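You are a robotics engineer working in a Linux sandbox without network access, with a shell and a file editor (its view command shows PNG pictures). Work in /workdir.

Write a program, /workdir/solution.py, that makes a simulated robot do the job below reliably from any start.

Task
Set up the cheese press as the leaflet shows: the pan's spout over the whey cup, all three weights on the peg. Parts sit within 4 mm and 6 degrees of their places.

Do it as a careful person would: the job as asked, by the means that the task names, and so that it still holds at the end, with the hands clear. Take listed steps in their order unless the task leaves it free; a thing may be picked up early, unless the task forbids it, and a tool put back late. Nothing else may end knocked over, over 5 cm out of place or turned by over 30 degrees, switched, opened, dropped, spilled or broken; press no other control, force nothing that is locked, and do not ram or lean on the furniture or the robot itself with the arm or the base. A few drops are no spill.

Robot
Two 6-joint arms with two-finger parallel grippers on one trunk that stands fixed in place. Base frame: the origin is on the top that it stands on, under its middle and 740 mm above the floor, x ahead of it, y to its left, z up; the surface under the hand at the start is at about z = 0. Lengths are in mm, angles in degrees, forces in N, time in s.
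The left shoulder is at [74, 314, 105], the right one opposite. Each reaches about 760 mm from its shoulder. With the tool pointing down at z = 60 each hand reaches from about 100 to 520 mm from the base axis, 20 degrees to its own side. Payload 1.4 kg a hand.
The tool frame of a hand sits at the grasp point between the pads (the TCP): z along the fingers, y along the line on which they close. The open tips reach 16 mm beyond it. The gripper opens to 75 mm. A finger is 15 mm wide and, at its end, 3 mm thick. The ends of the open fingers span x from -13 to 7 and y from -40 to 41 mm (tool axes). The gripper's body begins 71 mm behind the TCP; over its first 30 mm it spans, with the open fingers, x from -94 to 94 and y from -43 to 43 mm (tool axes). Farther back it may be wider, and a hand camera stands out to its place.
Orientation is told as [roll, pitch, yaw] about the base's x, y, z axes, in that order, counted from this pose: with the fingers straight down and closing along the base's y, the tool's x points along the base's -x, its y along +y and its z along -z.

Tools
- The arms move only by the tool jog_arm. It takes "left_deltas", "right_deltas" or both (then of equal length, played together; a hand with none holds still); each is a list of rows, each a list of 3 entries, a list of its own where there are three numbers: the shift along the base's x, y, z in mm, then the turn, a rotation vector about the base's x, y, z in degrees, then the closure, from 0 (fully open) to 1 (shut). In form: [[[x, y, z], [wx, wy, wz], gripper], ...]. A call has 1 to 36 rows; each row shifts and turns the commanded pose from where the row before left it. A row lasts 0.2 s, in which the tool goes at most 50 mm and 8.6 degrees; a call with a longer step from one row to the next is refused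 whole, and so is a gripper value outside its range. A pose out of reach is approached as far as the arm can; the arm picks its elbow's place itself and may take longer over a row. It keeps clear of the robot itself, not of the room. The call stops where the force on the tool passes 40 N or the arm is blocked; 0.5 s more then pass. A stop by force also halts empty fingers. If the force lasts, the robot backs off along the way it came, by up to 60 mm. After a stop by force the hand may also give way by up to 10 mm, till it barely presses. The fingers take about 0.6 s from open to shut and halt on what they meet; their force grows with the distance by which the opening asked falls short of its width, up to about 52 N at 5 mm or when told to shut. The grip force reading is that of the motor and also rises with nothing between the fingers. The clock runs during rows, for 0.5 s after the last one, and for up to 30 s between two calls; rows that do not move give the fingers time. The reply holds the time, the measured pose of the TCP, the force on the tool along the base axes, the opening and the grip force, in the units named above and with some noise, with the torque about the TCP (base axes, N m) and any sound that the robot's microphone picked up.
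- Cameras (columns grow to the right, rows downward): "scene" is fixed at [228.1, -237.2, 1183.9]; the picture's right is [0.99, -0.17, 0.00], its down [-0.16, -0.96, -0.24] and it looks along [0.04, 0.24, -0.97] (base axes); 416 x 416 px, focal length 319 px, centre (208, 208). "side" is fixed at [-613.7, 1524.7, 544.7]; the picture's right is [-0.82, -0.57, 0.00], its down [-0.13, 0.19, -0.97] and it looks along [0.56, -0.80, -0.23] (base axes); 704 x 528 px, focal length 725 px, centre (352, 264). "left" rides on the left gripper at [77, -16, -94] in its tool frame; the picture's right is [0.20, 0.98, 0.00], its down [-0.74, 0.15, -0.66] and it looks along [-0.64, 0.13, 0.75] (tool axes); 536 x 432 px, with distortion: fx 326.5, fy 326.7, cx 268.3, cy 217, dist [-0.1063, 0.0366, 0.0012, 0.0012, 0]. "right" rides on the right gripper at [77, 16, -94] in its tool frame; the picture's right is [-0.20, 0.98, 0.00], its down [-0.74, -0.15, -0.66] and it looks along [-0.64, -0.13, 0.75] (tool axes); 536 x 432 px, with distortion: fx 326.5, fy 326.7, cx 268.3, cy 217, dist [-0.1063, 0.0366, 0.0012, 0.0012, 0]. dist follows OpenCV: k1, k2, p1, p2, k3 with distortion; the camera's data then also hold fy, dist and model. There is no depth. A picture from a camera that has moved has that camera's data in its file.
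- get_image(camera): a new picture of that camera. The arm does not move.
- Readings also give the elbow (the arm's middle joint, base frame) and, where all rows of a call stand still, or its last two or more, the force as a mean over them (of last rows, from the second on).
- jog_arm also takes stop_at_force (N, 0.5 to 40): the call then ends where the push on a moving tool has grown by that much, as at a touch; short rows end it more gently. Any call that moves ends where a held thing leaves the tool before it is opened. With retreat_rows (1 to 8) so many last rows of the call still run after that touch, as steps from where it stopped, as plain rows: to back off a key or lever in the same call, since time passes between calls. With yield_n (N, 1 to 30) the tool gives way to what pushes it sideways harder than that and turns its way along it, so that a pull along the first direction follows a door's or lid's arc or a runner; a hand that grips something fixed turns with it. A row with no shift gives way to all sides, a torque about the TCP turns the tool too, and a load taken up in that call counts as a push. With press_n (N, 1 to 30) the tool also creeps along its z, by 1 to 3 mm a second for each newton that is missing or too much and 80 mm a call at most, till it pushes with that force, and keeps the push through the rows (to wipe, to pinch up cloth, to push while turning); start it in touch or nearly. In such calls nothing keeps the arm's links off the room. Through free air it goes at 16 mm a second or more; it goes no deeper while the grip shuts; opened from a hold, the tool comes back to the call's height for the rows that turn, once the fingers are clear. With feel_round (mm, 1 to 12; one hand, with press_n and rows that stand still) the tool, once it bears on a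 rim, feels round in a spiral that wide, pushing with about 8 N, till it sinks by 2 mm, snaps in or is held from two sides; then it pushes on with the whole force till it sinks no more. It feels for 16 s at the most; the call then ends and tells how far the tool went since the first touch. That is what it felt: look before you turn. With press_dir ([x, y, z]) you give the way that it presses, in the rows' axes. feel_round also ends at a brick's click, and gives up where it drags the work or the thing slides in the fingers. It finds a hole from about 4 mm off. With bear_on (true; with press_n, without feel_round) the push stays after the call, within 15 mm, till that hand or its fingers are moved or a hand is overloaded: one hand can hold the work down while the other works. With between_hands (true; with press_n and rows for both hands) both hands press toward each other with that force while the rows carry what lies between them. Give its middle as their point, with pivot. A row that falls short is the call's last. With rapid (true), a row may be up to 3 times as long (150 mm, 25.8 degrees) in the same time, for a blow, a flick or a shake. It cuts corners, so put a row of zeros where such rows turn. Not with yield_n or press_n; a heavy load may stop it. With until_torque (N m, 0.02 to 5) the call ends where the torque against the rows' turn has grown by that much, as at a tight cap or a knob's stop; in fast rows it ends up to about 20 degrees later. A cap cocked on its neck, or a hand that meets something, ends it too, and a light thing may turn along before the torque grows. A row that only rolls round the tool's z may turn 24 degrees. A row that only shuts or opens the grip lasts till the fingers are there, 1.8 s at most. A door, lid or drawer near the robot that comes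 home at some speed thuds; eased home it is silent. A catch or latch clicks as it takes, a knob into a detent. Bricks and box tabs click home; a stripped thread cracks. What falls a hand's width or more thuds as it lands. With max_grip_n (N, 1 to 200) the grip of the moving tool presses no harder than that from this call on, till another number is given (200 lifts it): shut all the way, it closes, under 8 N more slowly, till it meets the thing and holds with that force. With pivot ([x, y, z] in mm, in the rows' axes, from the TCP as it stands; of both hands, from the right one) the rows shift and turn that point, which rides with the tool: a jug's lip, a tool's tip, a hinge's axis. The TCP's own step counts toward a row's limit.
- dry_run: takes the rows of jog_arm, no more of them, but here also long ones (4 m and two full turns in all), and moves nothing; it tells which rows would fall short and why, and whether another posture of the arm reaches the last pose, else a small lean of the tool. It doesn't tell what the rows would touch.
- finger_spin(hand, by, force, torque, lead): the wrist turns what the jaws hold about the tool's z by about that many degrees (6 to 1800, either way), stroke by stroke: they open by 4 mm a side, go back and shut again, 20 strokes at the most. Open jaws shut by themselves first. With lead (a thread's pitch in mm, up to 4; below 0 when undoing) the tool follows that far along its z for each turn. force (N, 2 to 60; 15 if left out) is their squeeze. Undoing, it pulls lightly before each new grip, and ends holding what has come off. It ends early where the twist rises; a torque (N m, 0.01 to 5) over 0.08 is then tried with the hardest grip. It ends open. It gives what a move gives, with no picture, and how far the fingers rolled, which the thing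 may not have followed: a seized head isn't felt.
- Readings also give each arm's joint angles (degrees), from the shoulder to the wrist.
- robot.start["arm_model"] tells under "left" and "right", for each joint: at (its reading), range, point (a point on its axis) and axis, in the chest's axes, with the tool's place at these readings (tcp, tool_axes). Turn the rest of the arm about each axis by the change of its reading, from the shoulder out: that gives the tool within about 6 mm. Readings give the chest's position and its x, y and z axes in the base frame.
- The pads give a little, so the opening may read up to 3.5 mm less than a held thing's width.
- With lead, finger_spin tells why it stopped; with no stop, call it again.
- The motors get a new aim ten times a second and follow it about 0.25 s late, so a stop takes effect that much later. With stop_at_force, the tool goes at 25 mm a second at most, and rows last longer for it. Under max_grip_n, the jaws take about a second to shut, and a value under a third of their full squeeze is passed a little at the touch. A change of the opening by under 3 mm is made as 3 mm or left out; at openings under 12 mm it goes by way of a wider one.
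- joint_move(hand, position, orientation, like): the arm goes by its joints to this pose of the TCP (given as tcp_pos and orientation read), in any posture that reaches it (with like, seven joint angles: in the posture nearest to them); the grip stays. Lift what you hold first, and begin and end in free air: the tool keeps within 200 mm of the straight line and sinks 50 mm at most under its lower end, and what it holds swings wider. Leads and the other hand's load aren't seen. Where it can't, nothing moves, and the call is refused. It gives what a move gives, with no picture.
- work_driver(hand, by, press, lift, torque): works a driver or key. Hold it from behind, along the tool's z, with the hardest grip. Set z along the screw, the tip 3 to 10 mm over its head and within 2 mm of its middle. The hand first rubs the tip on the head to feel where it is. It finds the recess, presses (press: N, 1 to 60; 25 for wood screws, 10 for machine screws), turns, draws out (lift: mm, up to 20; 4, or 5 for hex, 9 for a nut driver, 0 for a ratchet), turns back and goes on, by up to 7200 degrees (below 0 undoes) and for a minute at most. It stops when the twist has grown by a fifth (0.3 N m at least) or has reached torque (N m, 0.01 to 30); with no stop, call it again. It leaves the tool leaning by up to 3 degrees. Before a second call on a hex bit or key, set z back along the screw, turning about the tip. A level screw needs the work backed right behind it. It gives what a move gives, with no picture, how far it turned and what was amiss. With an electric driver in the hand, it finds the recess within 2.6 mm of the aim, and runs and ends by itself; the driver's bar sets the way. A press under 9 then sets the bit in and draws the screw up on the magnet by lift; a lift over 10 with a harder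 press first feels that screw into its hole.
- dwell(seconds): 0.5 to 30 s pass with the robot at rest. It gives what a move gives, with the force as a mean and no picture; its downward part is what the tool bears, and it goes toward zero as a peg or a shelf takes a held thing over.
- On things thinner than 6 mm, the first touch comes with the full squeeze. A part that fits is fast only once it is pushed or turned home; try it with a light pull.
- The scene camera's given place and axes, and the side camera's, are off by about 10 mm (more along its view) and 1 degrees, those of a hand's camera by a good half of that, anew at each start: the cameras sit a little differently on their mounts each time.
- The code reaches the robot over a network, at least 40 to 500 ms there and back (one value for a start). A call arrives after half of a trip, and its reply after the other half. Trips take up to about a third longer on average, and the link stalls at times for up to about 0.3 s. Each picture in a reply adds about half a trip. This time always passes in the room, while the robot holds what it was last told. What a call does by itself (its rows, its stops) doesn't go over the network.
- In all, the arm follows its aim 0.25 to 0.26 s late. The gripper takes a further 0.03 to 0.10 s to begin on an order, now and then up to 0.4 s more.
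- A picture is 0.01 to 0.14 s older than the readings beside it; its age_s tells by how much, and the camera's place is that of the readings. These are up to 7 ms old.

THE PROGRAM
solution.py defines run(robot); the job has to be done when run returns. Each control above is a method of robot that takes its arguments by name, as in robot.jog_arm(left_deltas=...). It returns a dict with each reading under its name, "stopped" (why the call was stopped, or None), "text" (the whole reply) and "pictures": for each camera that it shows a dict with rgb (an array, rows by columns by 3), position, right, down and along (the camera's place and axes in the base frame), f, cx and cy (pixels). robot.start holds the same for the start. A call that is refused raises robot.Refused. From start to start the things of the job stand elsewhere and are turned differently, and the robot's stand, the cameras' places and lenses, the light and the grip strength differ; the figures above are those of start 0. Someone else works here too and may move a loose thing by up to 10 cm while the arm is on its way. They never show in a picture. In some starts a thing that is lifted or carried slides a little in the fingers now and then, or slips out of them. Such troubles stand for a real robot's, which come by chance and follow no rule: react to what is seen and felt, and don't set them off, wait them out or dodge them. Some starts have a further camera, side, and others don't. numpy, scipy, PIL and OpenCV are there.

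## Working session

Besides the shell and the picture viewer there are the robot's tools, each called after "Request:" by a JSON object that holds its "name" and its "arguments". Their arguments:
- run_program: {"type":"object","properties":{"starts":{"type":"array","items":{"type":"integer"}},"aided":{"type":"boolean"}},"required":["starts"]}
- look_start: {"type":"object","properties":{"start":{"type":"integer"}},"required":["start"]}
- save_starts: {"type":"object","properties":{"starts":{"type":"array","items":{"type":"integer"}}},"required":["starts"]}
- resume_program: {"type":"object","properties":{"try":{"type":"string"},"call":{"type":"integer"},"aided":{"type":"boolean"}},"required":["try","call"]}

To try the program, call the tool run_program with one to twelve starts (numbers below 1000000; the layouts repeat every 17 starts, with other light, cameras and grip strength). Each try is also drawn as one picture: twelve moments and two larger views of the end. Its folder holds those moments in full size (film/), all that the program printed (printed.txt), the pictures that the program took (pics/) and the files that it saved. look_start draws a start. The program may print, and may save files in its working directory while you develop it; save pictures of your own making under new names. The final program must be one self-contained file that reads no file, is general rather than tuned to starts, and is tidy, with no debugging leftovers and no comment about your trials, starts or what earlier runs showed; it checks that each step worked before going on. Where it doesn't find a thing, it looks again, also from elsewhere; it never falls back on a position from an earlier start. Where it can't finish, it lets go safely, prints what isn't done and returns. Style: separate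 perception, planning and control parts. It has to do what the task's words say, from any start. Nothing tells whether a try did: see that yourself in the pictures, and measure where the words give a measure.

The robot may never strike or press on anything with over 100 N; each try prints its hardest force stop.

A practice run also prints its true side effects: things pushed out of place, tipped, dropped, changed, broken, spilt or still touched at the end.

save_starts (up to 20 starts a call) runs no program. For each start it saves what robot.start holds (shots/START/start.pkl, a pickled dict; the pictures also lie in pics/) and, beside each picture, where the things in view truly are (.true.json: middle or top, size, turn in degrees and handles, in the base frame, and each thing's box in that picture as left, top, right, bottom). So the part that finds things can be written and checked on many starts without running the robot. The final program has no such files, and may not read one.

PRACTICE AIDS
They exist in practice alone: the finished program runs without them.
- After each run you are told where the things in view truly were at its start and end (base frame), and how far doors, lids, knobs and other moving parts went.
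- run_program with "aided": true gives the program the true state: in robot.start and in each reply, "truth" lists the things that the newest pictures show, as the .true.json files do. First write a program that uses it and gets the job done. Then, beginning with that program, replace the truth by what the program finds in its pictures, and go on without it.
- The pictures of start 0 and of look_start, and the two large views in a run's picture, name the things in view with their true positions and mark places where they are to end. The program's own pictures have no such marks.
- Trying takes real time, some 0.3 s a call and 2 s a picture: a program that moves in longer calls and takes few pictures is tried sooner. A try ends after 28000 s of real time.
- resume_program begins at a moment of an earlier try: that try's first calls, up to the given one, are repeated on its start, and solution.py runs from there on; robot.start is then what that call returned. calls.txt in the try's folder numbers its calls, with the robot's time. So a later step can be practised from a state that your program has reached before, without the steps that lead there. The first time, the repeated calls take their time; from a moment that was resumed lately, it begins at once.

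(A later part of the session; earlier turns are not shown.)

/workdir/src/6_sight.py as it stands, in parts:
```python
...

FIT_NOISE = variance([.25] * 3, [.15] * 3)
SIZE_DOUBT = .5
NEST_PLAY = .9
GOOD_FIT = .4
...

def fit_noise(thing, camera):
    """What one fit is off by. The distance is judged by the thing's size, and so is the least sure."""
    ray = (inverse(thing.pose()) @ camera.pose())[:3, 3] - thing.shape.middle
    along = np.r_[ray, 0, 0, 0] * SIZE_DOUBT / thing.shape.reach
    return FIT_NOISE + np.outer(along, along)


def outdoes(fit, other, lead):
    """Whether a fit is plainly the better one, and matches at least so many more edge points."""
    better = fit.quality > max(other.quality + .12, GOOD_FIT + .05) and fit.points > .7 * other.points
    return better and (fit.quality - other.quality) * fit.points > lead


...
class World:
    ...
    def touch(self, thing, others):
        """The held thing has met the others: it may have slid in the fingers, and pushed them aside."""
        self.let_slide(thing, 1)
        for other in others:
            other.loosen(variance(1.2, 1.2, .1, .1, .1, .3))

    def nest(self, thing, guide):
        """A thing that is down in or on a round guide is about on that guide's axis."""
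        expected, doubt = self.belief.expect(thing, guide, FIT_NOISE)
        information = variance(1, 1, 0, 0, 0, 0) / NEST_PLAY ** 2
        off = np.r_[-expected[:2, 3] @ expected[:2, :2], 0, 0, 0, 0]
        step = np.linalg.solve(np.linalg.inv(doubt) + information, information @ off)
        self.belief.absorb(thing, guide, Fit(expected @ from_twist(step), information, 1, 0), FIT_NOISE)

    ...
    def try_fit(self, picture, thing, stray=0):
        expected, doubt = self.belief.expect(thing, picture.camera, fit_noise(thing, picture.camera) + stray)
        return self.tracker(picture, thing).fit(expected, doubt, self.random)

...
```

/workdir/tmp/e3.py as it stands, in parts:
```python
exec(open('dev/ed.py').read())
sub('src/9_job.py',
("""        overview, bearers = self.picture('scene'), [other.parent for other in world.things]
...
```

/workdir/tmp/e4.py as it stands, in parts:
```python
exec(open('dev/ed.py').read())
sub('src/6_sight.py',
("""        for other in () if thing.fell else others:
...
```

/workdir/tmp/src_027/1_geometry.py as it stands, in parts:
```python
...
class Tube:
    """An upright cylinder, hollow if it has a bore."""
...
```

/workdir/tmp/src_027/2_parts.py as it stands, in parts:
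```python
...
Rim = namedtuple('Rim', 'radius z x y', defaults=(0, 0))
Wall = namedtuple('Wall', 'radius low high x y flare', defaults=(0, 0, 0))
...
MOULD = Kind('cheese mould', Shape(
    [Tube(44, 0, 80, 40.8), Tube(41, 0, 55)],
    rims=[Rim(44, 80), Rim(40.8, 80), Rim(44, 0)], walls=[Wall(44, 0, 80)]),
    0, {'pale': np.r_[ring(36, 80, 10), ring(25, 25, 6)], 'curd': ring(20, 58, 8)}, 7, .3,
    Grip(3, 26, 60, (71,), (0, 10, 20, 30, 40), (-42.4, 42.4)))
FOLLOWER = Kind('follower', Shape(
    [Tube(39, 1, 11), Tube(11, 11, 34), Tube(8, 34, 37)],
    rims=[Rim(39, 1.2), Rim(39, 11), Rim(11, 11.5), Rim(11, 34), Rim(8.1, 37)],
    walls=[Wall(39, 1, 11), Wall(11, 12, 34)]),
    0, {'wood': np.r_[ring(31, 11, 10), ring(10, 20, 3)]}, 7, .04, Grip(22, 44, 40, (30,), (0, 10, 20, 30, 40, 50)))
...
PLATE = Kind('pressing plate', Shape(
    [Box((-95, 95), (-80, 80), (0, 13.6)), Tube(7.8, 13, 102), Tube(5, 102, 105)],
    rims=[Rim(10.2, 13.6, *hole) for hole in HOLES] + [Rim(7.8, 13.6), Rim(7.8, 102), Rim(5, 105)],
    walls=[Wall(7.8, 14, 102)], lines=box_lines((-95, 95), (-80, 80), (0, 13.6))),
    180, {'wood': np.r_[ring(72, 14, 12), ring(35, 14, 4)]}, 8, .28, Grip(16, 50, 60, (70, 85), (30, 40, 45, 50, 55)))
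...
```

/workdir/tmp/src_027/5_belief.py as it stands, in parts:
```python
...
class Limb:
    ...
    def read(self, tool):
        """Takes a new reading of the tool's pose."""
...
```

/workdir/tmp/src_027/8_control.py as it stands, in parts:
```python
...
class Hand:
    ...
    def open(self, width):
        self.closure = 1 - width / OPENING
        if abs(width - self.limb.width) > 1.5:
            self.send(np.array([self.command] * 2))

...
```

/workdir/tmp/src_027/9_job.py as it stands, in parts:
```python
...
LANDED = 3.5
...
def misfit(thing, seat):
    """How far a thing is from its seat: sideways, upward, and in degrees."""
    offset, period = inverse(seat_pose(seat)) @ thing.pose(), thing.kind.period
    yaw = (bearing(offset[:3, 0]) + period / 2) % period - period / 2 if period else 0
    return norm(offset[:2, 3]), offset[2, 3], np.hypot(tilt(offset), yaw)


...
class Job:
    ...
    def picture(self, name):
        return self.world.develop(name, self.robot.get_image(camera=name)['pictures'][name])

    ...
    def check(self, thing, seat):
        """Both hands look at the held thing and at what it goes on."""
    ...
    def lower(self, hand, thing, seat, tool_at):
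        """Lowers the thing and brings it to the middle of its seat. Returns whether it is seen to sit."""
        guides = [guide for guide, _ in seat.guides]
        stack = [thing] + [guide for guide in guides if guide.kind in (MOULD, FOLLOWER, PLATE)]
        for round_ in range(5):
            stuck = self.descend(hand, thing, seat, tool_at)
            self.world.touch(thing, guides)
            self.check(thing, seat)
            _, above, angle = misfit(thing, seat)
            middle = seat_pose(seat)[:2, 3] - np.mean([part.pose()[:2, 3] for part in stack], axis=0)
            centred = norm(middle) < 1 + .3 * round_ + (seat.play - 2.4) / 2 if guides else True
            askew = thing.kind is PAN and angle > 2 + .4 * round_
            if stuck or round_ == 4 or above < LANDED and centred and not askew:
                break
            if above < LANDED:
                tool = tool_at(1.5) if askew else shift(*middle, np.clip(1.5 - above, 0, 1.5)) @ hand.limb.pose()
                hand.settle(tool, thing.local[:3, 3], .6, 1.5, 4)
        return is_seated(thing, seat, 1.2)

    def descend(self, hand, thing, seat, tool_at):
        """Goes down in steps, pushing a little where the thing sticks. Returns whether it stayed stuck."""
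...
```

```bash
cd /workdir && cat src/2_parts.py src/5_belief.py; cat dev/replay.py
```

```text
# ======================================================================================
# The parts of the press, each in its own frame: origin in the middle of its foot, z up
# ======================================================================================

Rim = namedtuple('Rim', 'radius z x y', defaults=(0, 0))
Wall = namedtuple('Wall', 'radius low high x y flare', defaults=(0, 0, 0))


def loop(xs, ys, z):
    """The four sides of a level rectangle."""
    corners = [(xs[i], ys[j], z) for i, j in ((0, 0), (1, 0), (1, 1), (0, 1), (0, 0))]
    return list(zip(corners, corners[1:]))


def box_lines(xs, ys, zs):
    uprights = [((x, y, zs[0]), (x, y, zs[1])) for x in xs for y in ys]
    return loop(xs, ys, zs[0]) + loop(xs, ys, zs[1]) + uprights


class Shape:
    """Solids that hide and collide, and the edges that show in a picture."""

    def __init__(self, solids, rims=(), walls=(), lines=()):
        self.solids, self.rims, self.walls, self.lines = solids, rims, walls, list(lines)
        corners = np.concatenate([s.corners for s in solids] or [np.reshape(self.lines, (-1, 3))])
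        self.middle, self.half = (corners.min(0) + corners.max(0)) / 2, np.ptp(corners, axis=0) / 2
        self.reach = norm(corners - self.middle, axis=1).max()

    def distance(self, points):
        return np.min([solid.distance(points) for solid in self.solids], axis=0)

    def balls(self):
        return np.concatenate([solid.balls() for solid in self.solids])

    def outline(self, eye, step):
        """Points about a step apart on the edges as seen from the eye, and the edges' directions."""
        points, directions, lines = [], [], list(self.lines)
        for radius, z, x, y in self.rims:
            spokes = ring(1, 0, max(8, int(2 * np.pi * radius / step)))
            points.append(spokes * radius + (x, y, z))
            directions.append(np.cross((0, 0, 1), spokes))
        for radius, low, high, x, y, flare in self.walls:
            toward = eye[:2] - (x, y)
            cosine = (radius + flare * (eye[2] - low) / (high - low)) / (norm(toward) + 1e-9)
            for angle in bearing(toward) * DEG + np.arccos(np.clip(cosine, -1, 1)) * np.array([-1, 1]):
                lines.append([(x + r * np.cos(angle), y + r * np.sin(angle), z)
                              for r, z in ((radius, low), (radius + flare, high))])
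        for start, end in np.array(lines, float):
            along, length = end - start, norm(end - start)
            seen = norm(np.cross(along, start - eye)) / norm(start - eye)
            count = int(seen / step + .7)
            points.append(start + along * (np.arange(count)[:, None] + .5) / max(count, 1))
            directions.append(np.tile(along / length, (count, 1)))
        return np.concatenate(points), np.concatenate(directions)


def spout_lines():
    sides = [((59, s * y, z), (111, s * y, z - 1)) for s in (-1, 1) for y, z in ((11.2, 16), (8.2, 16), (11.2, 4))]
    return sides + [((111, s * 11.2, 3), (111, s * 11.2, 15)) for s in (-1, 1)] + [((111, -11, 3), (111, 11, 3))]


HOLES = mesh((-72, 72), (-62, 62))
CUP_SEAT = 128

# period: the turn after which a part looks the same (0 if round). spots: points by their colours.
# A grip pinches at a height, aside of the axis (on a wall) or across it, with the tool leaning.
Kind = namedtuple('Kind', 'name shape period spots rest mass grip', defaults=(0, None))
Grip = namedtuple('Grip', 'width opening force heights leans aside headings',
                  defaults=((0,), tuple(range(0, 360, 10))))

BASE = Kind('base', Shape(
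    [Box((-95, 95), (-85, 85), (0, 50)), Box((95, 168), (-40, 40), (0, 6)),
     Tube(65, 50, 52.8, 60), Tube(32, 6, 10.3, 26.4, CUP_SEAT)],
    rims=[Rim(8.2, 50, *hole) for hole in HOLES]
    + [Rim(59.9, 52.8), Rim(65.4, 52.8), Rim(65.2, 50), Rim(26.4, 10.3, CUP_SEAT), Rim(32, 10.3, CUP_SEAT)],
    lines=box_lines((-95, 95), (-85, 85), (0, 50)) + loop((95, 168), (-40, 40), 6) + loop((95, 168), (-40, 40), 0)),
    360, {'wood': np.r_[ring(76, 50, 12), ring(40, 50, 4)]}, 0)
CUP = Kind('whey cup', Shape(
    [Tube(24.4, 0, 20, 22), Tube(26.2, 20, 38, 23.5), Tube(27.9, 38, 40, 24.8), Tube(24, 0, 3)],
    rims=[Rim(27.9, 40), Rim(24.8, 40), Rim(24.4, 0)], walls=[Wall(24.4, 0, 40, flare=3.5)]),
    0, {'blue': ring(18, 40, 10)}, 7, .03, Grip(55, 75, 14, (32,), (0, 10, 20, 30, 40)))
PAN = Kind('drip pan', Shape(
    [Tube(58.5, 0, 20, 55.3), Tube(58, 0, 6), Box((57, 111), (-11.2, 11.2), (4, 15))],
    rims=[Rim(58.5, 20), Rim(55.3, 20), Rim(58.5, 0)], walls=[Wall(58.5, 0, 20)], lines=spout_lines()),
    360, {'steel': np.r_[ring(42, 15, 10), ring(15, 15, 4)]}, 7, .1,
    Grip(3, 24, 60, (24,), (0, 10, 20, 30, 40), (-56.9, 56.9), tuple(range(30, 360, 60))))
SPOUT = Shape(PAN.shape.solids, lines=spout_lines())
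MOULD = Kind('cheese mould', Shape(
    [Tube(44, 0, 80, 40.8), Tube(41, 0, 55)],
    rims=[Rim(44, 80), Rim(40.8, 80), Rim(44, 0)], walls=[Wall(44, 0, 80)]),
    0, {'pale': np.r_[ring(36, 80, 10), ring(25, 25, 6)], 'curd': ring(20, 58, 8)}, 7, .3,
    Grip(3, 26, 60, (71,), (0, 10, 20, 30, 40), (-42.4, 42.4)))
FOLLOWER = Kind('follower', Shape(
    [Tube(39, 1, 11), Tube(11, 11, 34), Tube(8, 34, 37)],
    rims=[Rim(39, 1.2), Rim(39, 11), Rim(11, 11.5), Rim(11, 34), Rim(8.1, 37)],
    walls=[Wall(39, 1, 11), Wall(11, 12, 34)]),
    0, {'wood': np.r_[ring(31, 11, 10), ring(10, 20, 3)]}, 7, .04, Grip(22, 44, 40, (30,), (0, 10, 20, 30, 40, 50)))
BLOCK = Kind('pusher block', Shape(
    [Tube(26, 0, 44.5)], rims=[Rim(26, .6), Rim(26, 44)], walls=[Wall(26, .6, 44)]),
    0, {'wood': np.r_[ring(18, 45, 8), ring(15, 12, 5)]}, 7, .06, Grip(52, 75, 40, (29,), (0, 10, 20, 30, 40, 50)))
POST = Kind('guide post', Shape(
    [Tube(8, 3, 182), Tube(5, 0, 185)],
    rims=[Rim(8, 182), Rim(5, 185), Rim(8, 3), Rim(5, 0)], walls=[Wall(8, 3, 182)]),
    0, {'wood': np.linspace((0, 0, 40), (0, 0, 178), 14)}, 8, .025, Grip(16, 44, 60, (125, 140, 155), (20, 30, 40, 50)))
PLATE = Kind('pressing plate', Shape(
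    [Box((-95, 95), (-80, 80), (0, 13.6)), Tube(7.8, 13, 102), Tube(5, 102, 105)],
    rims=[Rim(10.2, 13.6, *hole) for hole in HOLES] + [Rim(7.8, 13.6), Rim(7.8, 102), Rim(5, 105)],
    walls=[Wall(7.8, 14, 102)], lines=box_lines((-95, 95), (-80, 80), (0, 13.6))),
    180, {'wood': np.r_[ring(72, 14, 12), ring(35, 14, 4)]}, 8, .28, Grip(16, 50, 60, (70, 85), (30, 40, 45, 50, 55)))
WEIGHT = Kind('weight', Shape(
    [Tube(27, 1, 25, 11), Tube(26, 25, 26, 10.7), Tube(12, 0, 24, 8.8)],
    rims=[Rim(27, 1), Rim(26, 26), Rim(10.7, 26)], walls=[Wall(27, 1, 25)]),
    0, {'iron': np.r_[ring(19, 26, 10), ring(15, 8, 4)]}, 7, .41,
    Grip(54, 75, 60, (21,), (0, 10, 20, 30, 35, 40, 45, 50)))

SOCKETS = np.arange(4) * 55.


def rack(xs, filled):
    """A row of sockets on a board, with or without posts in them."""
    solids = [Tube(15.7, 0, 24, 8.5, x) for x in xs] + [Tube(8, 0, 185, x=x) for x in xs if filled]
    rims = [Rim(r, z, x) for x in xs for r, z in ((15.7, 0), (15.7, 24), (8, 24)) + ((8, 183),) * filled]
    walls = [Wall(r, low, high, x) for x in xs for r, low, high in ((15.7, 0, 24),) + ((8, 24, 182),) * filled]
    return Shape(solids, rims, walls)


RACK = Kind('rack of posts', rack(SOCKETS, True), 360, {**POST.spots, 'dark': ring(14, 3, 8)}, 8)


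# ======================================================================================
# Perception: one filter for the errors of arms and cameras and for the poses of the parts
# ======================================================================================

JOINT_OFFSET = 2.5
JOINT_DRIFT = np.array([.12, .12, .12, .2, .2, .2])
JOINT_GIVE = np.array([0, .15, .15, .5, .4, .4])


def variance(*sigmas):
    return np.diag(np.square(np.hstack(sigmas).astype(float)))


class Belief:
    """The joint covariance of all members; each member keeps its own estimate."""

    def __init__(self):
        self.doubt, self.members = np.zeros((0, 0)), []

    def enrol(self, member, doubt):
        member.span = slice(len(self.doubt), len(self.doubt) + len(doubt))
        self.doubt = np.pad(self.doubt, (0, len(doubt)))
        self.doubt[member.span, member.span] = doubt
        self.members.append(member)

    def fade(self, span, kept, fresh):
        """Keeps a share of what is known of some states and adds fresh doubt."""
        self.doubt[span] *= kept
        self.doubt[:, span] *= kept
        self.doubt[span, span] += fresh

    def relative(self, thing, viewer):
        """The pose of a thing from a viewer, and the rates of its own twist by the states."""
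        pose, count = thing.pose(), len(self.doubt)
        return inverse(viewer.pose()) @ pose, adjoint(inverse(pose)) @ (thing.rates(count) - viewer.rates(count))

    def expect(self, thing, viewer, noise):
        """The pose of a thing from a viewer, and its covariance."""
        pose, rates = self.relative(thing, viewer)
        return pose, rates @ self.doubt @ rates.T + noise

    def absorb(self, thing, viewer, fit, noise):
        """Iterated update from a fit that was made under the doubt that expect() gave."""
        done = np.zeros(len(self.doubt))
        for _ in range(3):
            pose, rates = self.relative(thing, viewer)
            shared = self.doubt @ rates.T
            total = rates @ shared + noise
            step = shared @ np.linalg.solve(total, to_twist(inverse(pose) @ fit.pose) + rates @ done) - done
            for member in self.members:
                member.nudge(step[member.span])
            done += step
        self.doubt -= shared @ fit.information @ np.linalg.solve(np.eye(6) + total @ fit.information, shared.T)
        self.doubt = (self.doubt + self.doubt.T) / 2


class Body:
    """Something with a pose on a parent: a camera, a part, a piece of furniture."""

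    def __init__(self, belief, parent, local, doubt):
        self.belief, self.parent, self.local = belief, parent, local
        belief.enrol(self, doubt)

    def pose(self):
        return self.parent.pose() @ self.local if self.parent else self.local

    def rates(self, count):
        """The twist of the body, told at the base's origin, for one unit of each state of the filter."""
        out = self.parent.rates(count) if self.parent else np.zeros((6, count))
        out[:, self.span] += adjoint(self.pose())
        return out

    def nudge(self, twist):
        self.local = self.local @ from_twist(twist)

    def put(self, parent, pose, doubt):
        """Starts afresh from this pose in the base frame, riding on the parent."""
        self.parent, self.local = parent, inverse(parent.pose()) @ pose if parent else pose
        self.belief.fade(self.span, 0, doubt)

    def loosen(self, doubt):
        self.belief.fade(self.span, 1, doubt)


class Limb:
    """Where an arm truly is: its readings plus offsets, a wandering rest, and give under load."""

    def __init__(self, belief, side, tool, camera):
        self.belief, self.kinematics = belief, Kinematics(side)
        self.readings, self.width, self.load = self.kinematics.solve(tool), OPENING, ()
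        self.errors = np.array([np.zeros(6), np.zeros(6), JOINT_GIVE])
        belief.enrol(self, variance([JOINT_OFFSET] * 6, JOINT_DRIFT, .7 * JOINT_GIVE))
        self.told_mount = inverse(tool) @ camera
        self.camera = Body(belief, self, self.told_mount, variance([5.5] * 3, [.55] * 3))
        self.calibrated, self.cached = False, None

    def torques(self, joints):
        return self.kinematics.torques(joints, LINK_MASSES + self.load)

    def error(self, joints):
        return self.errors[0] + self.errors[1] + self.errors[2] * self.torques(joints)

    def joints(self):
        return self.readings + self.error(self.readings)

    def pose(self):
        if self.cached is None:
            self.cached = self.kinematics.tool(self.joints())
        return self.cached

    def rates(self, count):
        screws, out = self.kinematics.screws(self.joints()), np.zeros((6, count))
        out[:, self.span] = np.c_[screws, screws, screws * self.torques(self.readings)]
        return out

    def nudge(self, step):
        self.errors, self.cached = self.errors + step.reshape(3, 6), None

    def read(self, tool):
        """Takes a new reading of the tool's pose."""
        readings = self.kinematics.solve(tool)
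        kept = np.exp(-norm(readings - self.readings) / 60)
        wandering = slice(self.span.start + 6, self.span.start + 12)
        self.belief.fade(wandering, kept, (1 - kept ** 2) * variance(JOINT_DRIFT))
        self.errors[1] *= kept
        self.readings, self.cached = readings, None

    def blockers(self):
        links = self.kinematics.links(self.joints())
        return [(links[-1], gripper_solids(self.width), 1.5)] + [(links[i], [s], 0) for i, s in LINK_SOLIDS]


"""replay.py tag 'code' steps batches... : perception replay of the last line-up, lowering and release of parts"""
exec(open('/workdir/dev/dv.py').read())
import re
_log=lambda *a:None
_snap=lambda *a:None
_imw=cv2.imwrite;cv2.imwrite=lambda *a:None
tag,code,steps=sys.argv[1:4];exec(code)
N={'pan':'drip pan','mou':'filled cheese mould','fol':'round follower','blo':'pusher block','pla':'pressing plate','wei':'iron weight','pos':'guide post'}
out=[]
for k in sys.argv[4:]:
  for d in sorted(_g.glob(f'/workdir/runs/{k}_start*')):
    log=open(d+'/out.txt').read()
    if len(re.findall(r'^fit wei',log,re.M))<3 or d.endswith('247'): continue
    tb=None
    for f in sorted(_g.glob(d+'/raw/*.pkl'))[:12]: tb=next((t for t in _load(f)[3] or [] if t['name']=='cheese press base'),tb)
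    done=set()
    for seg in re.split(r'^(?=fit )',log,flags=re.M)[1:]:
        w=seg[4:7]
        if w not in steps or w in done or 'TROUBLE' in seg[seg.rfind('\nline_up'):]: continue
        done.add(w);seg=seg[seg.rindex('\nline_up'):];W=None;ctx='';row={};count=0
        for l in seg.split('\n'):
            if l.startswith(('line_up','lower','release')): ctx=l.split()[0];count=0
            if l.startswith('  fit misfit'): break
            m=re.match(r'  #(\d+) see',l)
            if not m: continue
            n=int(m[1]);V,name,data,tr=_load(f'{d}/raw/{n:03d}.pkl');data['rgb']=cv2.imread(f'{d}/raw/{n:03d}.png')[...,::-1]
            if W is None:
                W=V;thing=next(t for t in W.things if t.held);own=thing.parent;base,plate,mould,pan,fol=W.things[:5]
                guides={'pan':[],'pos':[],'mou':[pan],'fol':[mould],'blo':[fol],'wei':[plate],'pla':[t for t in W.things if t.kind is POST]}[w]
            if ctx=='release' and not count: W.leave(thing,base)
            for h in W.limbs: W.limbs[h].width=V.limbs[h].width;W.limbs[h].read(V.limbs[h].kinematics.tool(V.limbs[h].readings))
            if ctx=='lower' and W.limbs[name] is own: W.touch(thing,guides+[mould]*(w=='blo'))
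            W.observe(W.develop(name,data),[thing,base]+guides*(ctx!='release'));count+=1;_D.fits=[]
            if NEST_PLAY and ctx!='line_up' and W.limbs[name] is not own and w in 'fol blo wei': W.nest(thing,mould if w=='blo' else guides[0])
            tb=next((t for t in tr or [] if t['name']=='cheese press base'),tb)
            c=[_true(t) for t in tr or [] if t['name']==N[w]]
            if c:
                T=min(c,key=lambda T:norm((T-thing.pose())[:3,3]));e=(thing.pose()-base.pose()-T+_true(tb))[:3,3]
                ray=(thing.pose()-own.camera.pose())[:2,3];ray/=norm(ray)
                if norm(e)<12: row[ctx]=np.r_[e,e[:2]@ray]
        out+=[(d[-4:],w,c,e) for c,e in row.items()]
pickle.dump(out,open(f'/workdir/tmp/replay_{tag}.pkl','wb'));np.set_printoptions(precision=2)
for w in steps.split(','):
    for c in('line_up','lower','release'):
        E=np.array([r[3] for r in out if r[1:3]==(w,c)]);r=norm(E[:,:2],axis=1)
        print(tag,w,c,len(E),'mean',E.mean(0),'rms %.2f'%np.sqrt((r**2).mean()),'top',np.sort(r)[-3:])
```

```bash
cd /workdir && cat dev/ed.py dev/build.py && python3 - <<'E'
import sys
sys.path.insert(0,'dev')
from ed import sub
import re
p='src/6_sight.py'
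s=open(p).read()
s=s.replace("SIZE_DOUBT = .5\n","")
a=s.index("def fit_noise(");b=s.index("def outdoes(")
s=s[:a]+s[b:]
s=s.replace("fit_noise(thing, picture.camera)","FIT_NOISE")
open(p,'w').write(s)
p='src/2_parts.py'
s=open(p).read()
s=s.replace("[Tube(26, 0, 44.5)], rims=[Rim(26, .6), Rim(26, 44)], walls=[Wall(26, .6, 44)]","[Tube(26, 0, 45)], rims=[Rim(26, .6), Rim(25.7, 44.9)], walls=[Wall(26, .6, 44)]")
open(p,'w').write(s)
p='src/9_job.py'
s=open(p).read()
old='''        stack = [thing] + [guide for guide in guides if guide.kind in (MOULD, FOLLOWER, PLATE)]
        for round_ in range(5):
            stuck = self.descend(hand, thing, seat, tool_at)
            self.world.touch(thing, guides)
            self.check(thing, seat)
            _, above, angle = misfit(thing, seat)
'''
new='''        stack = [thing] + [guide for guide in guides if guide.kind in (MOULD, FOLLOWER, PLATE)]
        for round_ in range(5):
            stuck = self.descend(hand, thing, seat, tool_at)
            self.world.touch(thing, guides)
            self.check(thing, seat)
            _, above, angle = misfit(thing, seat)
            if len(stack) > 1 and above < LANDED:
                self.world.nest(*stack)
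'''
assert old in s
s=s.replace(old,new)
open(p,'w').write(s)
E
diff -r src tmp/src_027
```

```text
def sub(p,*pairs):
    s=open(p).read()
    for a,b in pairs:
        assert s.count(a)==1,(p,a,s.count(a))
        s=s.replace(a,b)
    open(p,'w').write(s)
def cut(p,a,b,new):
    s=open(p).read();i=s.index(a);j=s.index(b,i) if b else len(s);open(p,'w').write(s[:i]+new+s[j:])
"""build.py [final] [resume=path]"""
import sys,glob
a=dict(x.split('=') if '=' in x else (x,1) for x in sys.argv[1:])
s=''.join(open(f).read() for f in sorted(glob.glob('/workdir/src/[0-9]*.py'))).rstrip('\n')+'\n'
if 'final' not in a:
    s+=f"\nRESUME = {a.get('resume')!r}\nSTRESS = {a.get('stress', '')!r}\n"+open('/workdir/dev/trace.py').read()+open('/workdir/dev/wrap.py').read()
compile(s,'solution.py','exec');open('/workdir/solution.py','w').write(s);print(len(s.split('\n')),'lines')
diff -r src/2_parts.py tmp/src_027/2_parts.py
99c99
<     [Tube(26, 0, 45)], rims=[Rim(26, .6), Rim(25.7, 44.9)], walls=[Wall(26, .6, 44)]),
---
>     [Tube(26, 0, 44.5)], rims=[Rim(26, .6), Rim(26, 44)], walls=[Wall(26, .6, 44)]),
diff -r src/6_sight.py tmp/src_027/6_sight.py
6d5
< NEST_PLAY = .9
182,189d180
< 
<     def nest(self, thing, guide):
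<         """A thing that is down in or on a round guide is about on that guide's axis."""
<         expected, doubt = self.belief.expect(thing, guide, FIT_NOISE)
<         information = variance(1, 1, 0, 0, 0, 0) / NEST_PLAY ** 2
<         off = np.r_[-expected[:2, 3] @ expected[:2, :2], 0, 0, 0, 0]
<         step = np.linalg.solve(np.linalg.inv(doubt) + information, information @ off)
<         self.belief.absorb(thing, guide, Fit(expected @ from_twist(step), information, 1, 0), FIT_NOISE)
diff -r src/9_job.py tmp/src_027/9_job.py
400,401d399
<             if len(stack) > 1 and above < LANDED:
<                 self.world.nest(*stack)
```

```bash
cd /workdir && cat src/1_geometry.py src/3_robot.py src/4_picture.py
```

```text
"""Sets up the cheese press: cup, pan, mould, follower, block, four posts, plate, three weights.

Perception fits outline models of the parts to the pictures and fuses the fits in one Kalman
filter, which also learns how far the arms and cameras lie from their readings. Planning picks
grasps, viewpoints and collision-free routes. Control moves the soft arms on to a pose. The job
takes the leaflet's steps in order and checks each one. Units are mm and degrees.
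"""
from collections import namedtuple
from contextlib import suppress
from functools import lru_cache

import cv2
import numpy as np
from scipy.linalg import block_diag
from scipy.spatial import ConvexHull, KDTree
from scipy.spatial.transform import Rotation

# ======================================================================================
# Geometry
# ======================================================================================

DEG = np.pi / 180
norm = np.linalg.norm


def spin(vector):
    """Rotation matrices of rotation vectors."""
    vector = np.array(vector, float)
    matrices = Rotation.from_rotvec(vector.reshape(-1, 3), degrees=True).as_matrix()
    return matrices.reshape(vector.shape[:-1] + (3, 3))


def frame(place=(0, 0, 0), axes=np.eye(3)):
    place, axes = np.asarray(place, float), np.asarray(axes, float)
    out = np.zeros(np.broadcast_shapes(place.shape[:-1], axes.shape[:-2]) + (4, 4))
    out[..., :3, :3], out[..., :3, 3], out[..., 3, 3] = axes, place, 1
    return out


def shift(x=0, y=0, z=0):
    return frame(np.stack(np.broadcast_arrays(x, y, z), -1))


def turn(axis, angle):
    """Frames turned about the axis 'x', 'y' or 'z'."""
    angle = np.asarray(angle, float) * DEG
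    i, j = {'x': (1, 2), 'y': (2, 0), 'z': (0, 1)}[axis]
    out = np.tile(np.eye(4), angle.shape + (1, 1))
    out[..., i, i] = out[..., j, j] = np.cos(angle)
    out[..., j, i], out[..., i, j] = np.sin(angle), -np.sin(angle)
    return out


def inverse(pose):
    axes = np.swapaxes(pose[..., :3, :3], -1, -2)
    return frame(-(axes @ pose[..., :3, 3:])[..., 0], axes)


def carry(pose, points):
    """Points (n x 3) of a frame, told in the frame's parent."""
    return points @ np.swapaxes(pose[..., :3, :3], -1, -2) + pose[..., None, :3, 3]


def from_twist(twist):
    """The frame of a twist: three shifts, then a rotation vector."""
    return frame(twist[..., :3], spin(twist[..., 3:]))


def to_twist(pose):
    return np.r_[pose[:3, 3], Rotation.from_matrix(pose[:3, :3]).as_rotvec(degrees=True)]


def adjoint(pose):
    """Maps a small twist of a frame to the same motion told in the frame's parent."""
    axes, out = pose[:3, :3], np.zeros((6, 6))
    out[:3, :3] = out[3:, 3:] = axes
    out[:3, 3:] = np.cross(pose[:3, 3], axes.T).T * DEG
    return out


def tilt(pose):
    """The angle between a frame's z axis and its parent's."""
    return np.arccos(np.clip(pose[..., 2, 2], -1, 1)) / DEG


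def bearing(vector):
    return np.arctan2(vector[..., 1], vector[..., 0]) / DEG


def mesh(*ranges):
    """All combinations of the ranges, one to a row."""
    return np.stack(np.meshgrid(*ranges, indexing='ij'), -1).reshape(-1, len(ranges)).astype(float)


def ring(radius, z, count, x=0, y=0):
    """Points on a level circle."""
    angle = (np.arange(count) + .5) * 2 * np.pi / count
    return np.c_[x + radius * np.cos(angle), y + radius * np.sin(angle), np.full(count, z)]


def rod(start, end, radius):
    """Balls (x, y, z, radius) that fill a rod."""
    count = int(norm(np.subtract(end, start)) / radius) + 2
    return np.c_[np.linspace(start, end, count), np.full(count, radius)]


def between(low, high, start, step):
    """The part (enter, leave) of each ray start + t * step that lies between two bounds."""
    step = np.where(np.abs(step) < 1e-9, 1e-9, step)
    a, b = (low - start) / step, (high - start) / step
    return np.minimum(a, b), np.maximum(a, b)


class Hull:
    """A convex solid."""

    def __init__(self, corners):
        self.corners = np.array(corners, float)
        planes = np.unique(ConvexHull(self.corners).equations.round(5), axis=0)
        self.normals, self.offsets = planes[:, :3], planes[:, 3]

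    def distance(self, points):
        """How far the points lie outside; below zero if they lie inside."""
        return (points @ self.normals.T + self.offsets).max(-1)

    def blocks(self, eye, points, grow):
        """Which points the solid, grown by some mm, hides from the eye."""
        height = self.normals @ eye + self.offsets - grow
        rate = (points - eye) @ self.normals.T
        crossing = -height / np.where(np.abs(rate) < 1e-9, 1e-9, rate)
        enter = np.where(rate <= -1e-9, crossing, 0).max(1)
        leave = np.where(rate > -1e-9, crossing, 1).min(1)
        return np.maximum(enter, 0) < np.minimum(leave, 1)


class Box(Hull):
    def __init__(self, xs, ys, zs):
        super().__init__(mesh(xs, ys, zs))
        self.middle, self.half = self.corners.mean(0), np.ptp(self.corners, axis=0) / 2

    def distance(self, points):
        beyond = np.abs(points - self.middle) - self.half
        return norm(np.maximum(beyond, 0), axis=-1) + np.minimum(beyond.max(-1), 0)

    def balls(self):
        radius = self.half.min()
        points = mesh(*(np.linspace(-h, h, int(h / 10 + 1.9)) for h in self.half - radius))
        return np.c_[points + self.middle, np.full(len(points), radius)]


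class Tube:
    """An upright cylinder, hollow if it has a bore."""

    def __init__(self, radius, low, high, bore=0, x=0, y=0):
        self.radius, self.low, self.high, self.bore = radius, low, high, bore
        self.axis = np.array([x, y], float)
        self.corners = np.array([(x + radius * a, y + radius * b, z)
                                 for a, b in ((1, 0), (0, 1), (-1, 0), (0, -1)) for z in (low, high)])

    def distance(self, points):
        r = np.hypot(points[..., 0] - self.axis[0], points[..., 1] - self.axis[1])
        across = np.maximum(r - self.radius, self.bore - r) if self.bore else r - self.radius
        along = np.maximum(self.low - points[..., 2], points[..., 2] - self.high)
        outside = np.hypot(np.maximum(across, 0), np.maximum(along, 0))
        return outside + np.minimum(np.maximum(across, along), 0)

    def balls(self):
        if self.radius < 13:
            inset = min(self.radius, (self.high - self.low) / 2)
            return rod((*self.axis, self.low + inset), (*self.axis, self.high - inset), self.radius)
        levels = np.linspace(self.low, self.high, int((self.high - self.low) / 30 + 1.8))
        points = np.concatenate([ring(self.radius, z, int(self.radius / 2.5), *self.axis) for z in levels])
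        return np.c_[points, np.zeros(len(points))]

    def blocks(self, eye, points, grow):
        step, start = points - eye, eye[:2] - self.axis
        enter, leave = between(self.low - grow, self.high + grow, eye[2], step[:, 2])
        square = (step[:, :2] ** 2).sum(1) + 1e-9
        nearest = -(step[:, :2] @ start) / square
        miss = start @ start - nearest ** 2 * square

        def chord(radius):
            return np.sqrt(np.maximum(radius ** 2 - miss, 0) / square)

        outer = chord(self.radius + grow)
        enter = np.maximum(np.maximum(enter, 0), nearest - outer)
        leave = np.minimum(np.minimum(leave, 1), nearest + outer)
        inner = chord(self.bore - grow) if self.bore else 0
        return (enter < leave) & ((enter < nearest - inner) | (leave > nearest + inner))


# ======================================================================================
# The robot's build
# ======================================================================================

JOINT_AXES = 'zyyyxz'
JOINT_ORIGINS = ((0, 0, 0), (20, 0, 0), (0, 0, 264), (-60, 0, 245), (0, 0, 74), (0, 0, 0))
JOINT_ZERO = np.array([0, 0, 0, 0, 90, 0])
JOINT_LOW = np.array([-148, -88, 28, -88, 20, -118])
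JOINT_HIGH = np.array([148, 118, 175, 88, 160, 118])
TCP = np.array([44.1, 0, 166.3])
LINK_MASSES = ((1, (0, 0, 132), 1.47), (2, (-50, 0, 120), .98), (3, (0, 0, 55), .47),
               (4, (0, 0, 35), .4), (5, (5, 0, 90), .6))
FINGERS_DOWN = turn('y', 180)
OPENING = 75
FINGER_FRONT = 7.3
FINGER_SECTIONS = ((13.5, -3.8, 2.7), (.7, -15.3, 4.9), (-13.9, -29, 7.4), (-32, -50, 14.9),
                   (-51, -88, 22.7), (-68, -88, 22.7))


class Kinematics:
    """One arm as drawn. Side is 1 for the left and -1 for the right."""

    def __init__(self, side):
        self.side = side
        self.shoulder = np.array([60., 300 * side, 105])
        self.signs = np.array([-side, 1, 1, 1, -side, -side])

    def links(self, joints):
        """The frames of the six links and of the tool."""
        angles, pose, out = self.signs * (joints - JOINT_ZERO), frame(self.shoulder), []
        for i, (axis, origin) in enumerate(zip(JOINT_AXES, JOINT_ORIGINS)):
            pose = pose @ frame(origin) @ turn(axis, angles[..., i])
            out.append(pose)
        return out + [pose @ frame(TCP)]

    def tool(self, joints):
        return self.links(joints)[-1]

    def solve(self, tool):
        """Joint angles for tool poses, elbow up; NaN where the arm is too short."""
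        wrist = tool[..., :3, 3] - tool[..., :3, :3] @ TCP - self.shoulder
        swing = bearing(wrist)
        axes = turn('z', -swing) @ tool
        pitch = np.arctan2(axes[..., 0, 2], axes[..., 2, 2])
        pitch = np.where(pitch < -1, pitch + 2 * np.pi, pitch)
        out = np.hypot(wrist[..., 0], wrist[..., 1]) - 20 - 74 * np.sin(pitch)
        up = wrist[..., 2] - 74 * np.cos(pitch)
        upper, fore = 264, np.hypot(60, 245)
        cosine = (out ** 2 + up ** 2 - upper ** 2 - fore ** 2) / (2 * upper * fore)
        bend = np.arccos(np.where(np.abs(cosine) > .995, np.nan, cosine))
        lift = np.arctan2(out, up) - np.arctan2(fore * np.sin(bend), upper + fore * np.cos(bend))
        elbow = bend + np.arctan2(60, 245)
        angles = [swing * DEG, lift, elbow, pitch - lift - elbow,
                  -np.arcsin(np.clip(axes[..., 1, 2], -1, 1)), np.arctan2(axes[..., 1, 0], axes[..., 1, 1])]
        return np.stack(angles, -1) / DEG * self.signs + JOINT_ZERO

    def screws(self, joints):
        """The twist of the tool, told at the base's origin, for one degree of each joint."""
        links = self.links(joints)
        columns = [adjoint(link)[:, 3 + 'xyz'.index(axis)] for link, axis in zip(links, JOINT_AXES)]
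        return np.array(columns).T * self.signs

    def torques(self, joints, masses):
        """Torque of gravity (N m) on the joints from masses (link, place, kg)."""
        links, screws, out = self.links(joints), self.screws(joints), np.zeros(6)
        for link, place, mass in masses:
            x, y, _ = carry(links[link], np.array([place], float))[0]
            rise = screws[2] / DEG + screws[3] * y - screws[4] * x
            out[:link + 1] -= rise[:link + 1] * mass * 9.81e-3
        return out


def finger_point(side, width, x, thickness, z):
    return x, side * (width / 2 + thickness), z


def finger_outline(width):
    """The edges of both fingers that the hand's own camera sees against the room."""
    chains = (((FINGER_FRONT, 0, 13), (FINGER_FRONT, 2.7, 13), (FINGER_FRONT, 7.4, -13.9),
               (FINGER_FRONT, 22.7, -51), (FINGER_FRONT, 22.7, -58)),
              ((-3.8, 0, 13), (-15.3, 0, .7), (-34, 1.3, -19.5)))
    return Shape([], lines=[(finger_point(side, width, *a), finger_point(side, width, *b))
                            for side in (-1, 1) for chain in chains for a, b in zip(chain, chain[1:])])


@lru_cache(64)
def gripper_solids(width):
    """The gripper in the tool frame, as far as it hides things."""
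    solids = [Box((-12, 10), (-64, 64), (-72, -58)), Box((-90, -68), (-64, 64), (-72, -58)),
              Box((-90, 10), (-43, 43), (-101, -71)), Tube(32, -200, -101, x=-44)]
    for side in (-1, 1):
        for sections in (FINGER_SECTIONS[:3], FINGER_SECTIONS[2:]):
            solids.append(Hull([finger_point(side, width, x, t, z) for z, back, thickness in sections
                                for x in (back, FINGER_FRONT) for t in (0, thickness)]))
    return solids


@lru_cache(64)
def finger_balls(width):
    """Balls that fill both fingers, in the tool frame."""
    levels, backs, thicknesses = np.array(FINGER_SECTIONS[::-1]).T
    balls = []
    for z in (13, 8, 2, -5, -13, -22, -33, -45, -58):
        radius, back = np.interp(z, levels, thicknesses) / 2, np.interp(z, levels, backs)
        count = int((FINGER_FRONT - back) / max(6, 2 * radius)) + 2
        for x in np.linspace(back + radius / 2, FINGER_FRONT - radius / 2, count):
            balls += [(*finger_point(side, width, x, radius, z), radius) for side in (-1, 1)]
    return np.array(balls)


def palm_balls(camera):
    """Balls that fill the gripper's body, its camera and the camera's stalk, in the tool frame."""
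    housing = camera[:3, 3] - 10 * camera[:3, 2]
    body = np.c_[mesh((-76, -52, -28, -4), (-29, 0, 29), (-88,)), np.full(12, 18)]
    return np.r_[rod((-1, -56, -68), (-1, 56, -68), 11), rod((-79, -56, -68), (-79, 56, -68), 11), body,
                 rod((-44, 0, -115), (-44, 0, -185), 36), [(*housing, 21)], rod(housing, (-10, 0, -125), 13)]


FINGER_BALLS = len(finger_balls(0))
LINK_BALLS = ((1, rod((0, 0, 50), (0, 0, 264), 45)), (2, rod((-50, 0, 50), (-60, 0, 245), 42)),
              (3, rod((0, 0, 10), (0, 0, 74), 42)))
LINK_SOLIDS = ((1, Tube(45, -45, 305)), (2, Tube(45, -20, 285, x=-55)), (3, Tube(42, -35, 110)))


# ======================================================================================
# Perception: fitting an outline to one picture
# ======================================================================================

WAYS = 8
EDGE_CONTRAST = 5.
EDGE_NOISE = .7
SWELL = .3
SLACKS = (1, 2, 4, 8)
Fit = namedtuple('Fit', 'pose information quality points')


class Picture:
    """One picture, with its lens and maps of its edges."""

    def __init__(self, data):
        self.image = cv2.GaussianBlur(np.asarray(data['rgb'], np.float32), (0, 0), .7)
        self.size = np.array(self.image.shape[1::-1])
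        self.focal = np.array([data['f'], data.get('fy', data['f'])], float)
        self.centre = np.array([data['cx'], data['cy']], float)
        self.lens = np.array(data.get('dist', np.zeros(5)), float)
        axes = np.array([data['right'], data['down'], data['along']]).T
        self.told_pose = frame(data['position'], Rotation.from_matrix(axes).as_matrix())
        self.free = np.ones(self.image.shape[:2], np.float32)
        self.maps = {}

    def project(self, points):
        """The pixels of points that are told from the camera."""
        depth = np.maximum(points[..., 2], 1)
        x, y = points[..., 0] / depth, points[..., 1] / depth
        square = np.minimum(x * x + y * y, 2)
        k1, k2, p1, p2, k3 = self.lens
        radial = 1 + square * (k1 + square * (k2 + square * k3))
        return np.stack([x * radial + 2 * p1 * x * y + p2 * (square + 2 * x * x),
                         y * radial + 2 * p2 * x * y + p1 * (square + 2 * y * y)], -1) * self.focal + self.centre

    def normals(self, points, directions):
        """The pixels of edge points and the unit normals of their edges."""
        pixels = self.project(points)
        along = self.project(points + .1 * directions) - pixels
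        return pixels, along[..., ::-1] * (1, -1) / (norm(along, axis=-1, keepdims=True) + 1e-12)

    def holds(self, pixels, border=3):
        """Which pixels lie inside the picture."""
        return ((pixels > border) & (pixels < self.size - 1 - border)).all(-1)

    def mask(self, solids, eye):
        """Blanks what the solids hide; eye is the camera's pose in their frame."""
        pixels = mesh(range(2, self.size[1], 4), range(2, self.size[0], 4))[:, ::-1]
        matrix = np.array([[self.focal[0], 0, self.centre[0]], [0, self.focal[1], self.centre[1]], [0, 0, 1]])
        rays = cv2.undistortPoints(pixels[:, None].copy(), matrix, self.lens)[:, 0]
        far = carry(eye, np.c_[rays, np.ones(len(rays))] * 400)
        covered = np.any([solid.blocks(eye[:3, 3], far, 1.5) for solid in solids], axis=0)
        coarse = 1 - covered.reshape(len(range(2, self.size[1], 4)), -1).astype(np.float32)
        self.free, self.maps = cv2.resize(coarse, tuple(self.size)), {}

    def edge_maps(self, slack):
        """For each way of a normal, how much edge lies within the slack, less what is usual there."""
        if not self.maps:
            dx, dy = (cv2.Scharr(self.image, cv2.CV_32F, *order) / 32 for order in ((1, 0), (0, 1)))
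            a, b, c = (dx * dx).mean(2), (dx * dy).mean(2), (dy * dy).mean(2)
            power = (a + c) / 2 + np.hypot((a - c) / 2, b)
            way = np.arctan2(2 * b, a - c) / 2
            x, y = np.meshgrid(*(np.arange(n, dtype=np.float32) for n in self.size))
            beside = [cv2.remap(power, x + s * np.cos(way), y + s * np.sin(way), cv2.INTER_LINEAR) for s in (-1, 1)]
            strength = (power >= np.maximum(*beside)) * power / (power + EDGE_CONTRAST ** 2) * self.free
            self.maps[0] = [strength * np.cos(way - np.float32(i * np.pi / WAYS)) ** 16 for i in range(WAYS)]
        if slack not in self.maps:
            disc = cv2.getStructuringElement(cv2.MORPH_ELLIPSE, (max(3, slack + 1),) * 2)
            near = [cv2.GaussianBlur(cv2.dilate(m, disc), (0, 0), .3 + .45 * slack) for m in self.maps[0]]
            self.maps[slack] = np.array([m - cv2.blur(m, (12 + 5 * slack | 1,) * 2) for m in near])
        return self.maps[slack]

    def edge_score(self, pixels, normals, slack):
        """How well each set of edge points lies on edges of the picture."""
        way = np.rint(np.arctan2(normals[..., 1], normals[..., 0]) * WAYS / np.pi).astype(int) % WAYS
        x, y = np.moveaxis(np.clip(np.rint(pixels), 0, self.size - 1).astype(int), -1, 0)
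        return (self.edge_maps(slack)[way, y, x] * self.holds(pixels, 0)).mean(-1)

    def nearest_edges(self, pixels, normals, reach):
        """The distance to the edge along each normal, and how clear that edge is (0 to 1)."""
        steps = np.arange(-reach - 1, reach + 1.1, .5)
        at = pixels[:, None] + steps[:, None] * normals[:, None]
        along = normals[:, None, ::-1] * (1, -1)
        left, middle, right = (cv2.remap(self.image, (at + aside * along).astype(np.float32), None, cv2.INTER_CUBIC,
                                         borderMode=cv2.BORDER_REPLICATE) for aside in (-1, 0, 1))
        profile = (left + middle + right) / 3
        slope = np.sqrt(((profile[:, 2:] - profile[:, :-2]) ** 2).mean(2))
        square = np.maximum(slope ** 2 - ((left - right)[:, 1:-1] ** 2).mean(2), 0)[:, 1:-1]
        before, here, after, steps = slope[:, :-2], slope[:, 1:-1], slope[:, 2:], steps[2:-2]
        merit = ((here >= before) & (here > after)) * square ** .25 * np.exp(-(steps / reach) ** 2)
        best = np.arange(len(pixels)), merit.argmax(1)
        before, here, after = before[best], here[best], after[best]
        offset = steps[best[1]] + .25 * (before - after) / np.minimum(before - 2 * here + after, -1e-6)
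        clear = (merit[best] > 0) * square[best] / (here ** 2 + (.7 * EDGE_CONTRAST) ** 2)
        return np.where(clear > 0, offset, 0), clear


def hidden(eye, points, blockers):
    """Which points the blockers (pose, solids, growth) hide from the eye."""
    out = np.zeros(len(points), bool)
    ends = points + (eye - points) / norm(eye - points, axis=1, keepdims=True)
    for pose, solids, grow in blockers:
        back = inverse(pose)
        local_eye, local = carry(back, eye[None])[0], carry(back, ends)
        for solid in solids:
            out |= solid.blocks(local_eye, local, grow)
    return out


class Tracker:
    """Fits one shape to one picture. All poses, also the blockers', are told from the camera."""

    def __init__(self, picture, shape, blockers=()):
        self.picture, self.shape, self.blockers = picture, shape, list(blockers)

    def visible(self, pose):
        """The visible edge points and their directions, in the shape's frame."""
        pixel = max(norm(carry(pose, self.shape.middle[None])), 100) / self.picture.focal[0]
        step = np.clip(self.shape.reach / 10, 2 * pixel, 4 * pixel)
        points, directions = self.shape.outline(inverse(pose)[:3, 3], step)
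        seen = carry(pose, points)
        keep = self.picture.holds(self.picture.project(seen)) & (seen[:, 2] > 20)
        keep[keep] = ~hidden(np.zeros(3), seen[keep], [(pose, self.shape.solids, -.3)] + self.blockers)
        return points[keep], directions[keep]

    def linearise(self, pose, points, directions):
        """Pixels, normals, and how far each point moves along its normal for a twist of the shape."""
        pixels, normals = self.picture.normals(carry(pose, points), directions @ pose[:3, :3].T)
        moved = self.picture.project(carry(pose @ from_twist(.01 * np.eye(6)), points))
        return pixels, normals, ((moved - pixels) * normals).sum(-1).T / .01

    def search(self, pose, doubt, random):
        """The pose within the doubt (a covariance) at which most edges match, coarse to fine."""
        points, directions = self.visible(pose)
        if len(points) < 10:
            return pose
        some = np.unique(np.linspace(0, len(points) - 1, 160).astype(int))
        points, directions = points[some], directions[some]
        _, normals, rates = self.linearise(pose, points, directions)
        root = np.linalg.cholesky(doubt + 1e-8 * np.eye(6))
        _, scatter, turned = np.linalg.svd(rates @ root / np.sqrt(len(points)), full_matrices=False)
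        if scatter[0] < .6:
            return pose
        basis = root @ turned.T
        start = next((s for s in SLACKS if np.prod(np.maximum(2 * scatter / s, 1)) < 250), SLACKS[-1])
        best, width = np.zeros((1, 6)), np.where(scatter > start / 3, 1.4, 0)
        for slack in [start] + [s for s in SLACKS[::-1] if s <= start] + [1]:
            count = 1500 if len(best) == 1 else 500
            tries = np.r_[best, best[np.arange(count) % len(best)] + width * random.normal(size=(count, 6))]
            pixels = self.picture.project(carry(pose @ from_twist(tries @ basis.T), points))
            score = self.picture.edge_score(pixels, normals, slack) - .003 * (tries ** 2).sum(1)
            best = tries[np.argsort(-score)[:4 + 3 * slack]]
            width = np.minimum(.45 * slack / (scatter + 1e-9), .6)
        return pose @ from_twist(basis @ best[0])

    def refine(self, pose, expected, doubt):
        """Robust least squares on the nearest edges, held to the expected pose by its doubt.

        A seventh unknown lets the whole outline swell or shrink, as blur and shading make it do.
        """
        prior, swell = np.linalg.inv(block_diag(doubt + 1e-8 * np.eye(6), SWELL ** 2)), 0
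        for round_, reach in enumerate((3, 2.5, 2, 1.5, 1.5)):
            if round_ in (0, 2):
                points, directions = self.visible(pose)
                if len(points) < 10:
                    return Fit(expected, np.zeros((6, 6)), 0, len(points))
            pixels, normals, rates = self.linearise(pose, points, directions)
            outward = np.sign(((pixels - pixels.mean(0)) * normals).sum(1, keepdims=True))
            offset, clear = self.picture.nearest_edges(pixels + swell * outward * normals, normals, reach)
            rates, weight = np.c_[rates, outward], clear / (1 + (offset / (.45 * reach)) ** 2) ** 2 / EDGE_NOISE ** 2
            data = rates.T @ (rates * weight[:, None])
            pull = rates.T @ (weight * offset) - prior @ np.r_[to_twist(inverse(expected) @ pose), swell]
            step = np.linalg.solve(data + prior, pull)
            pose, swell = pose @ from_twist(step[:6]), swell + step[6]
        information = data[:6, :6] - np.outer(data[6, :6], data[6, :6]) / (data + prior)[6, 6]
        return Fit(pose, information, np.mean(clear / (1 + (offset / .9) ** 4)), len(points))

    def fit(self, expected, doubt, random):
        """The best of a few searches; the wider the doubt, the more of them."""
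        count = 1 + 2 * (np.trace(doubt[:3, :3]) > 15 ** 2)
        fits = [self.refine(self.search(expected, doubt, random), expected, doubt) for _ in range(count)]
        return max(fits, key=lambda fit: fit.quality * np.sqrt(fit.points))
```

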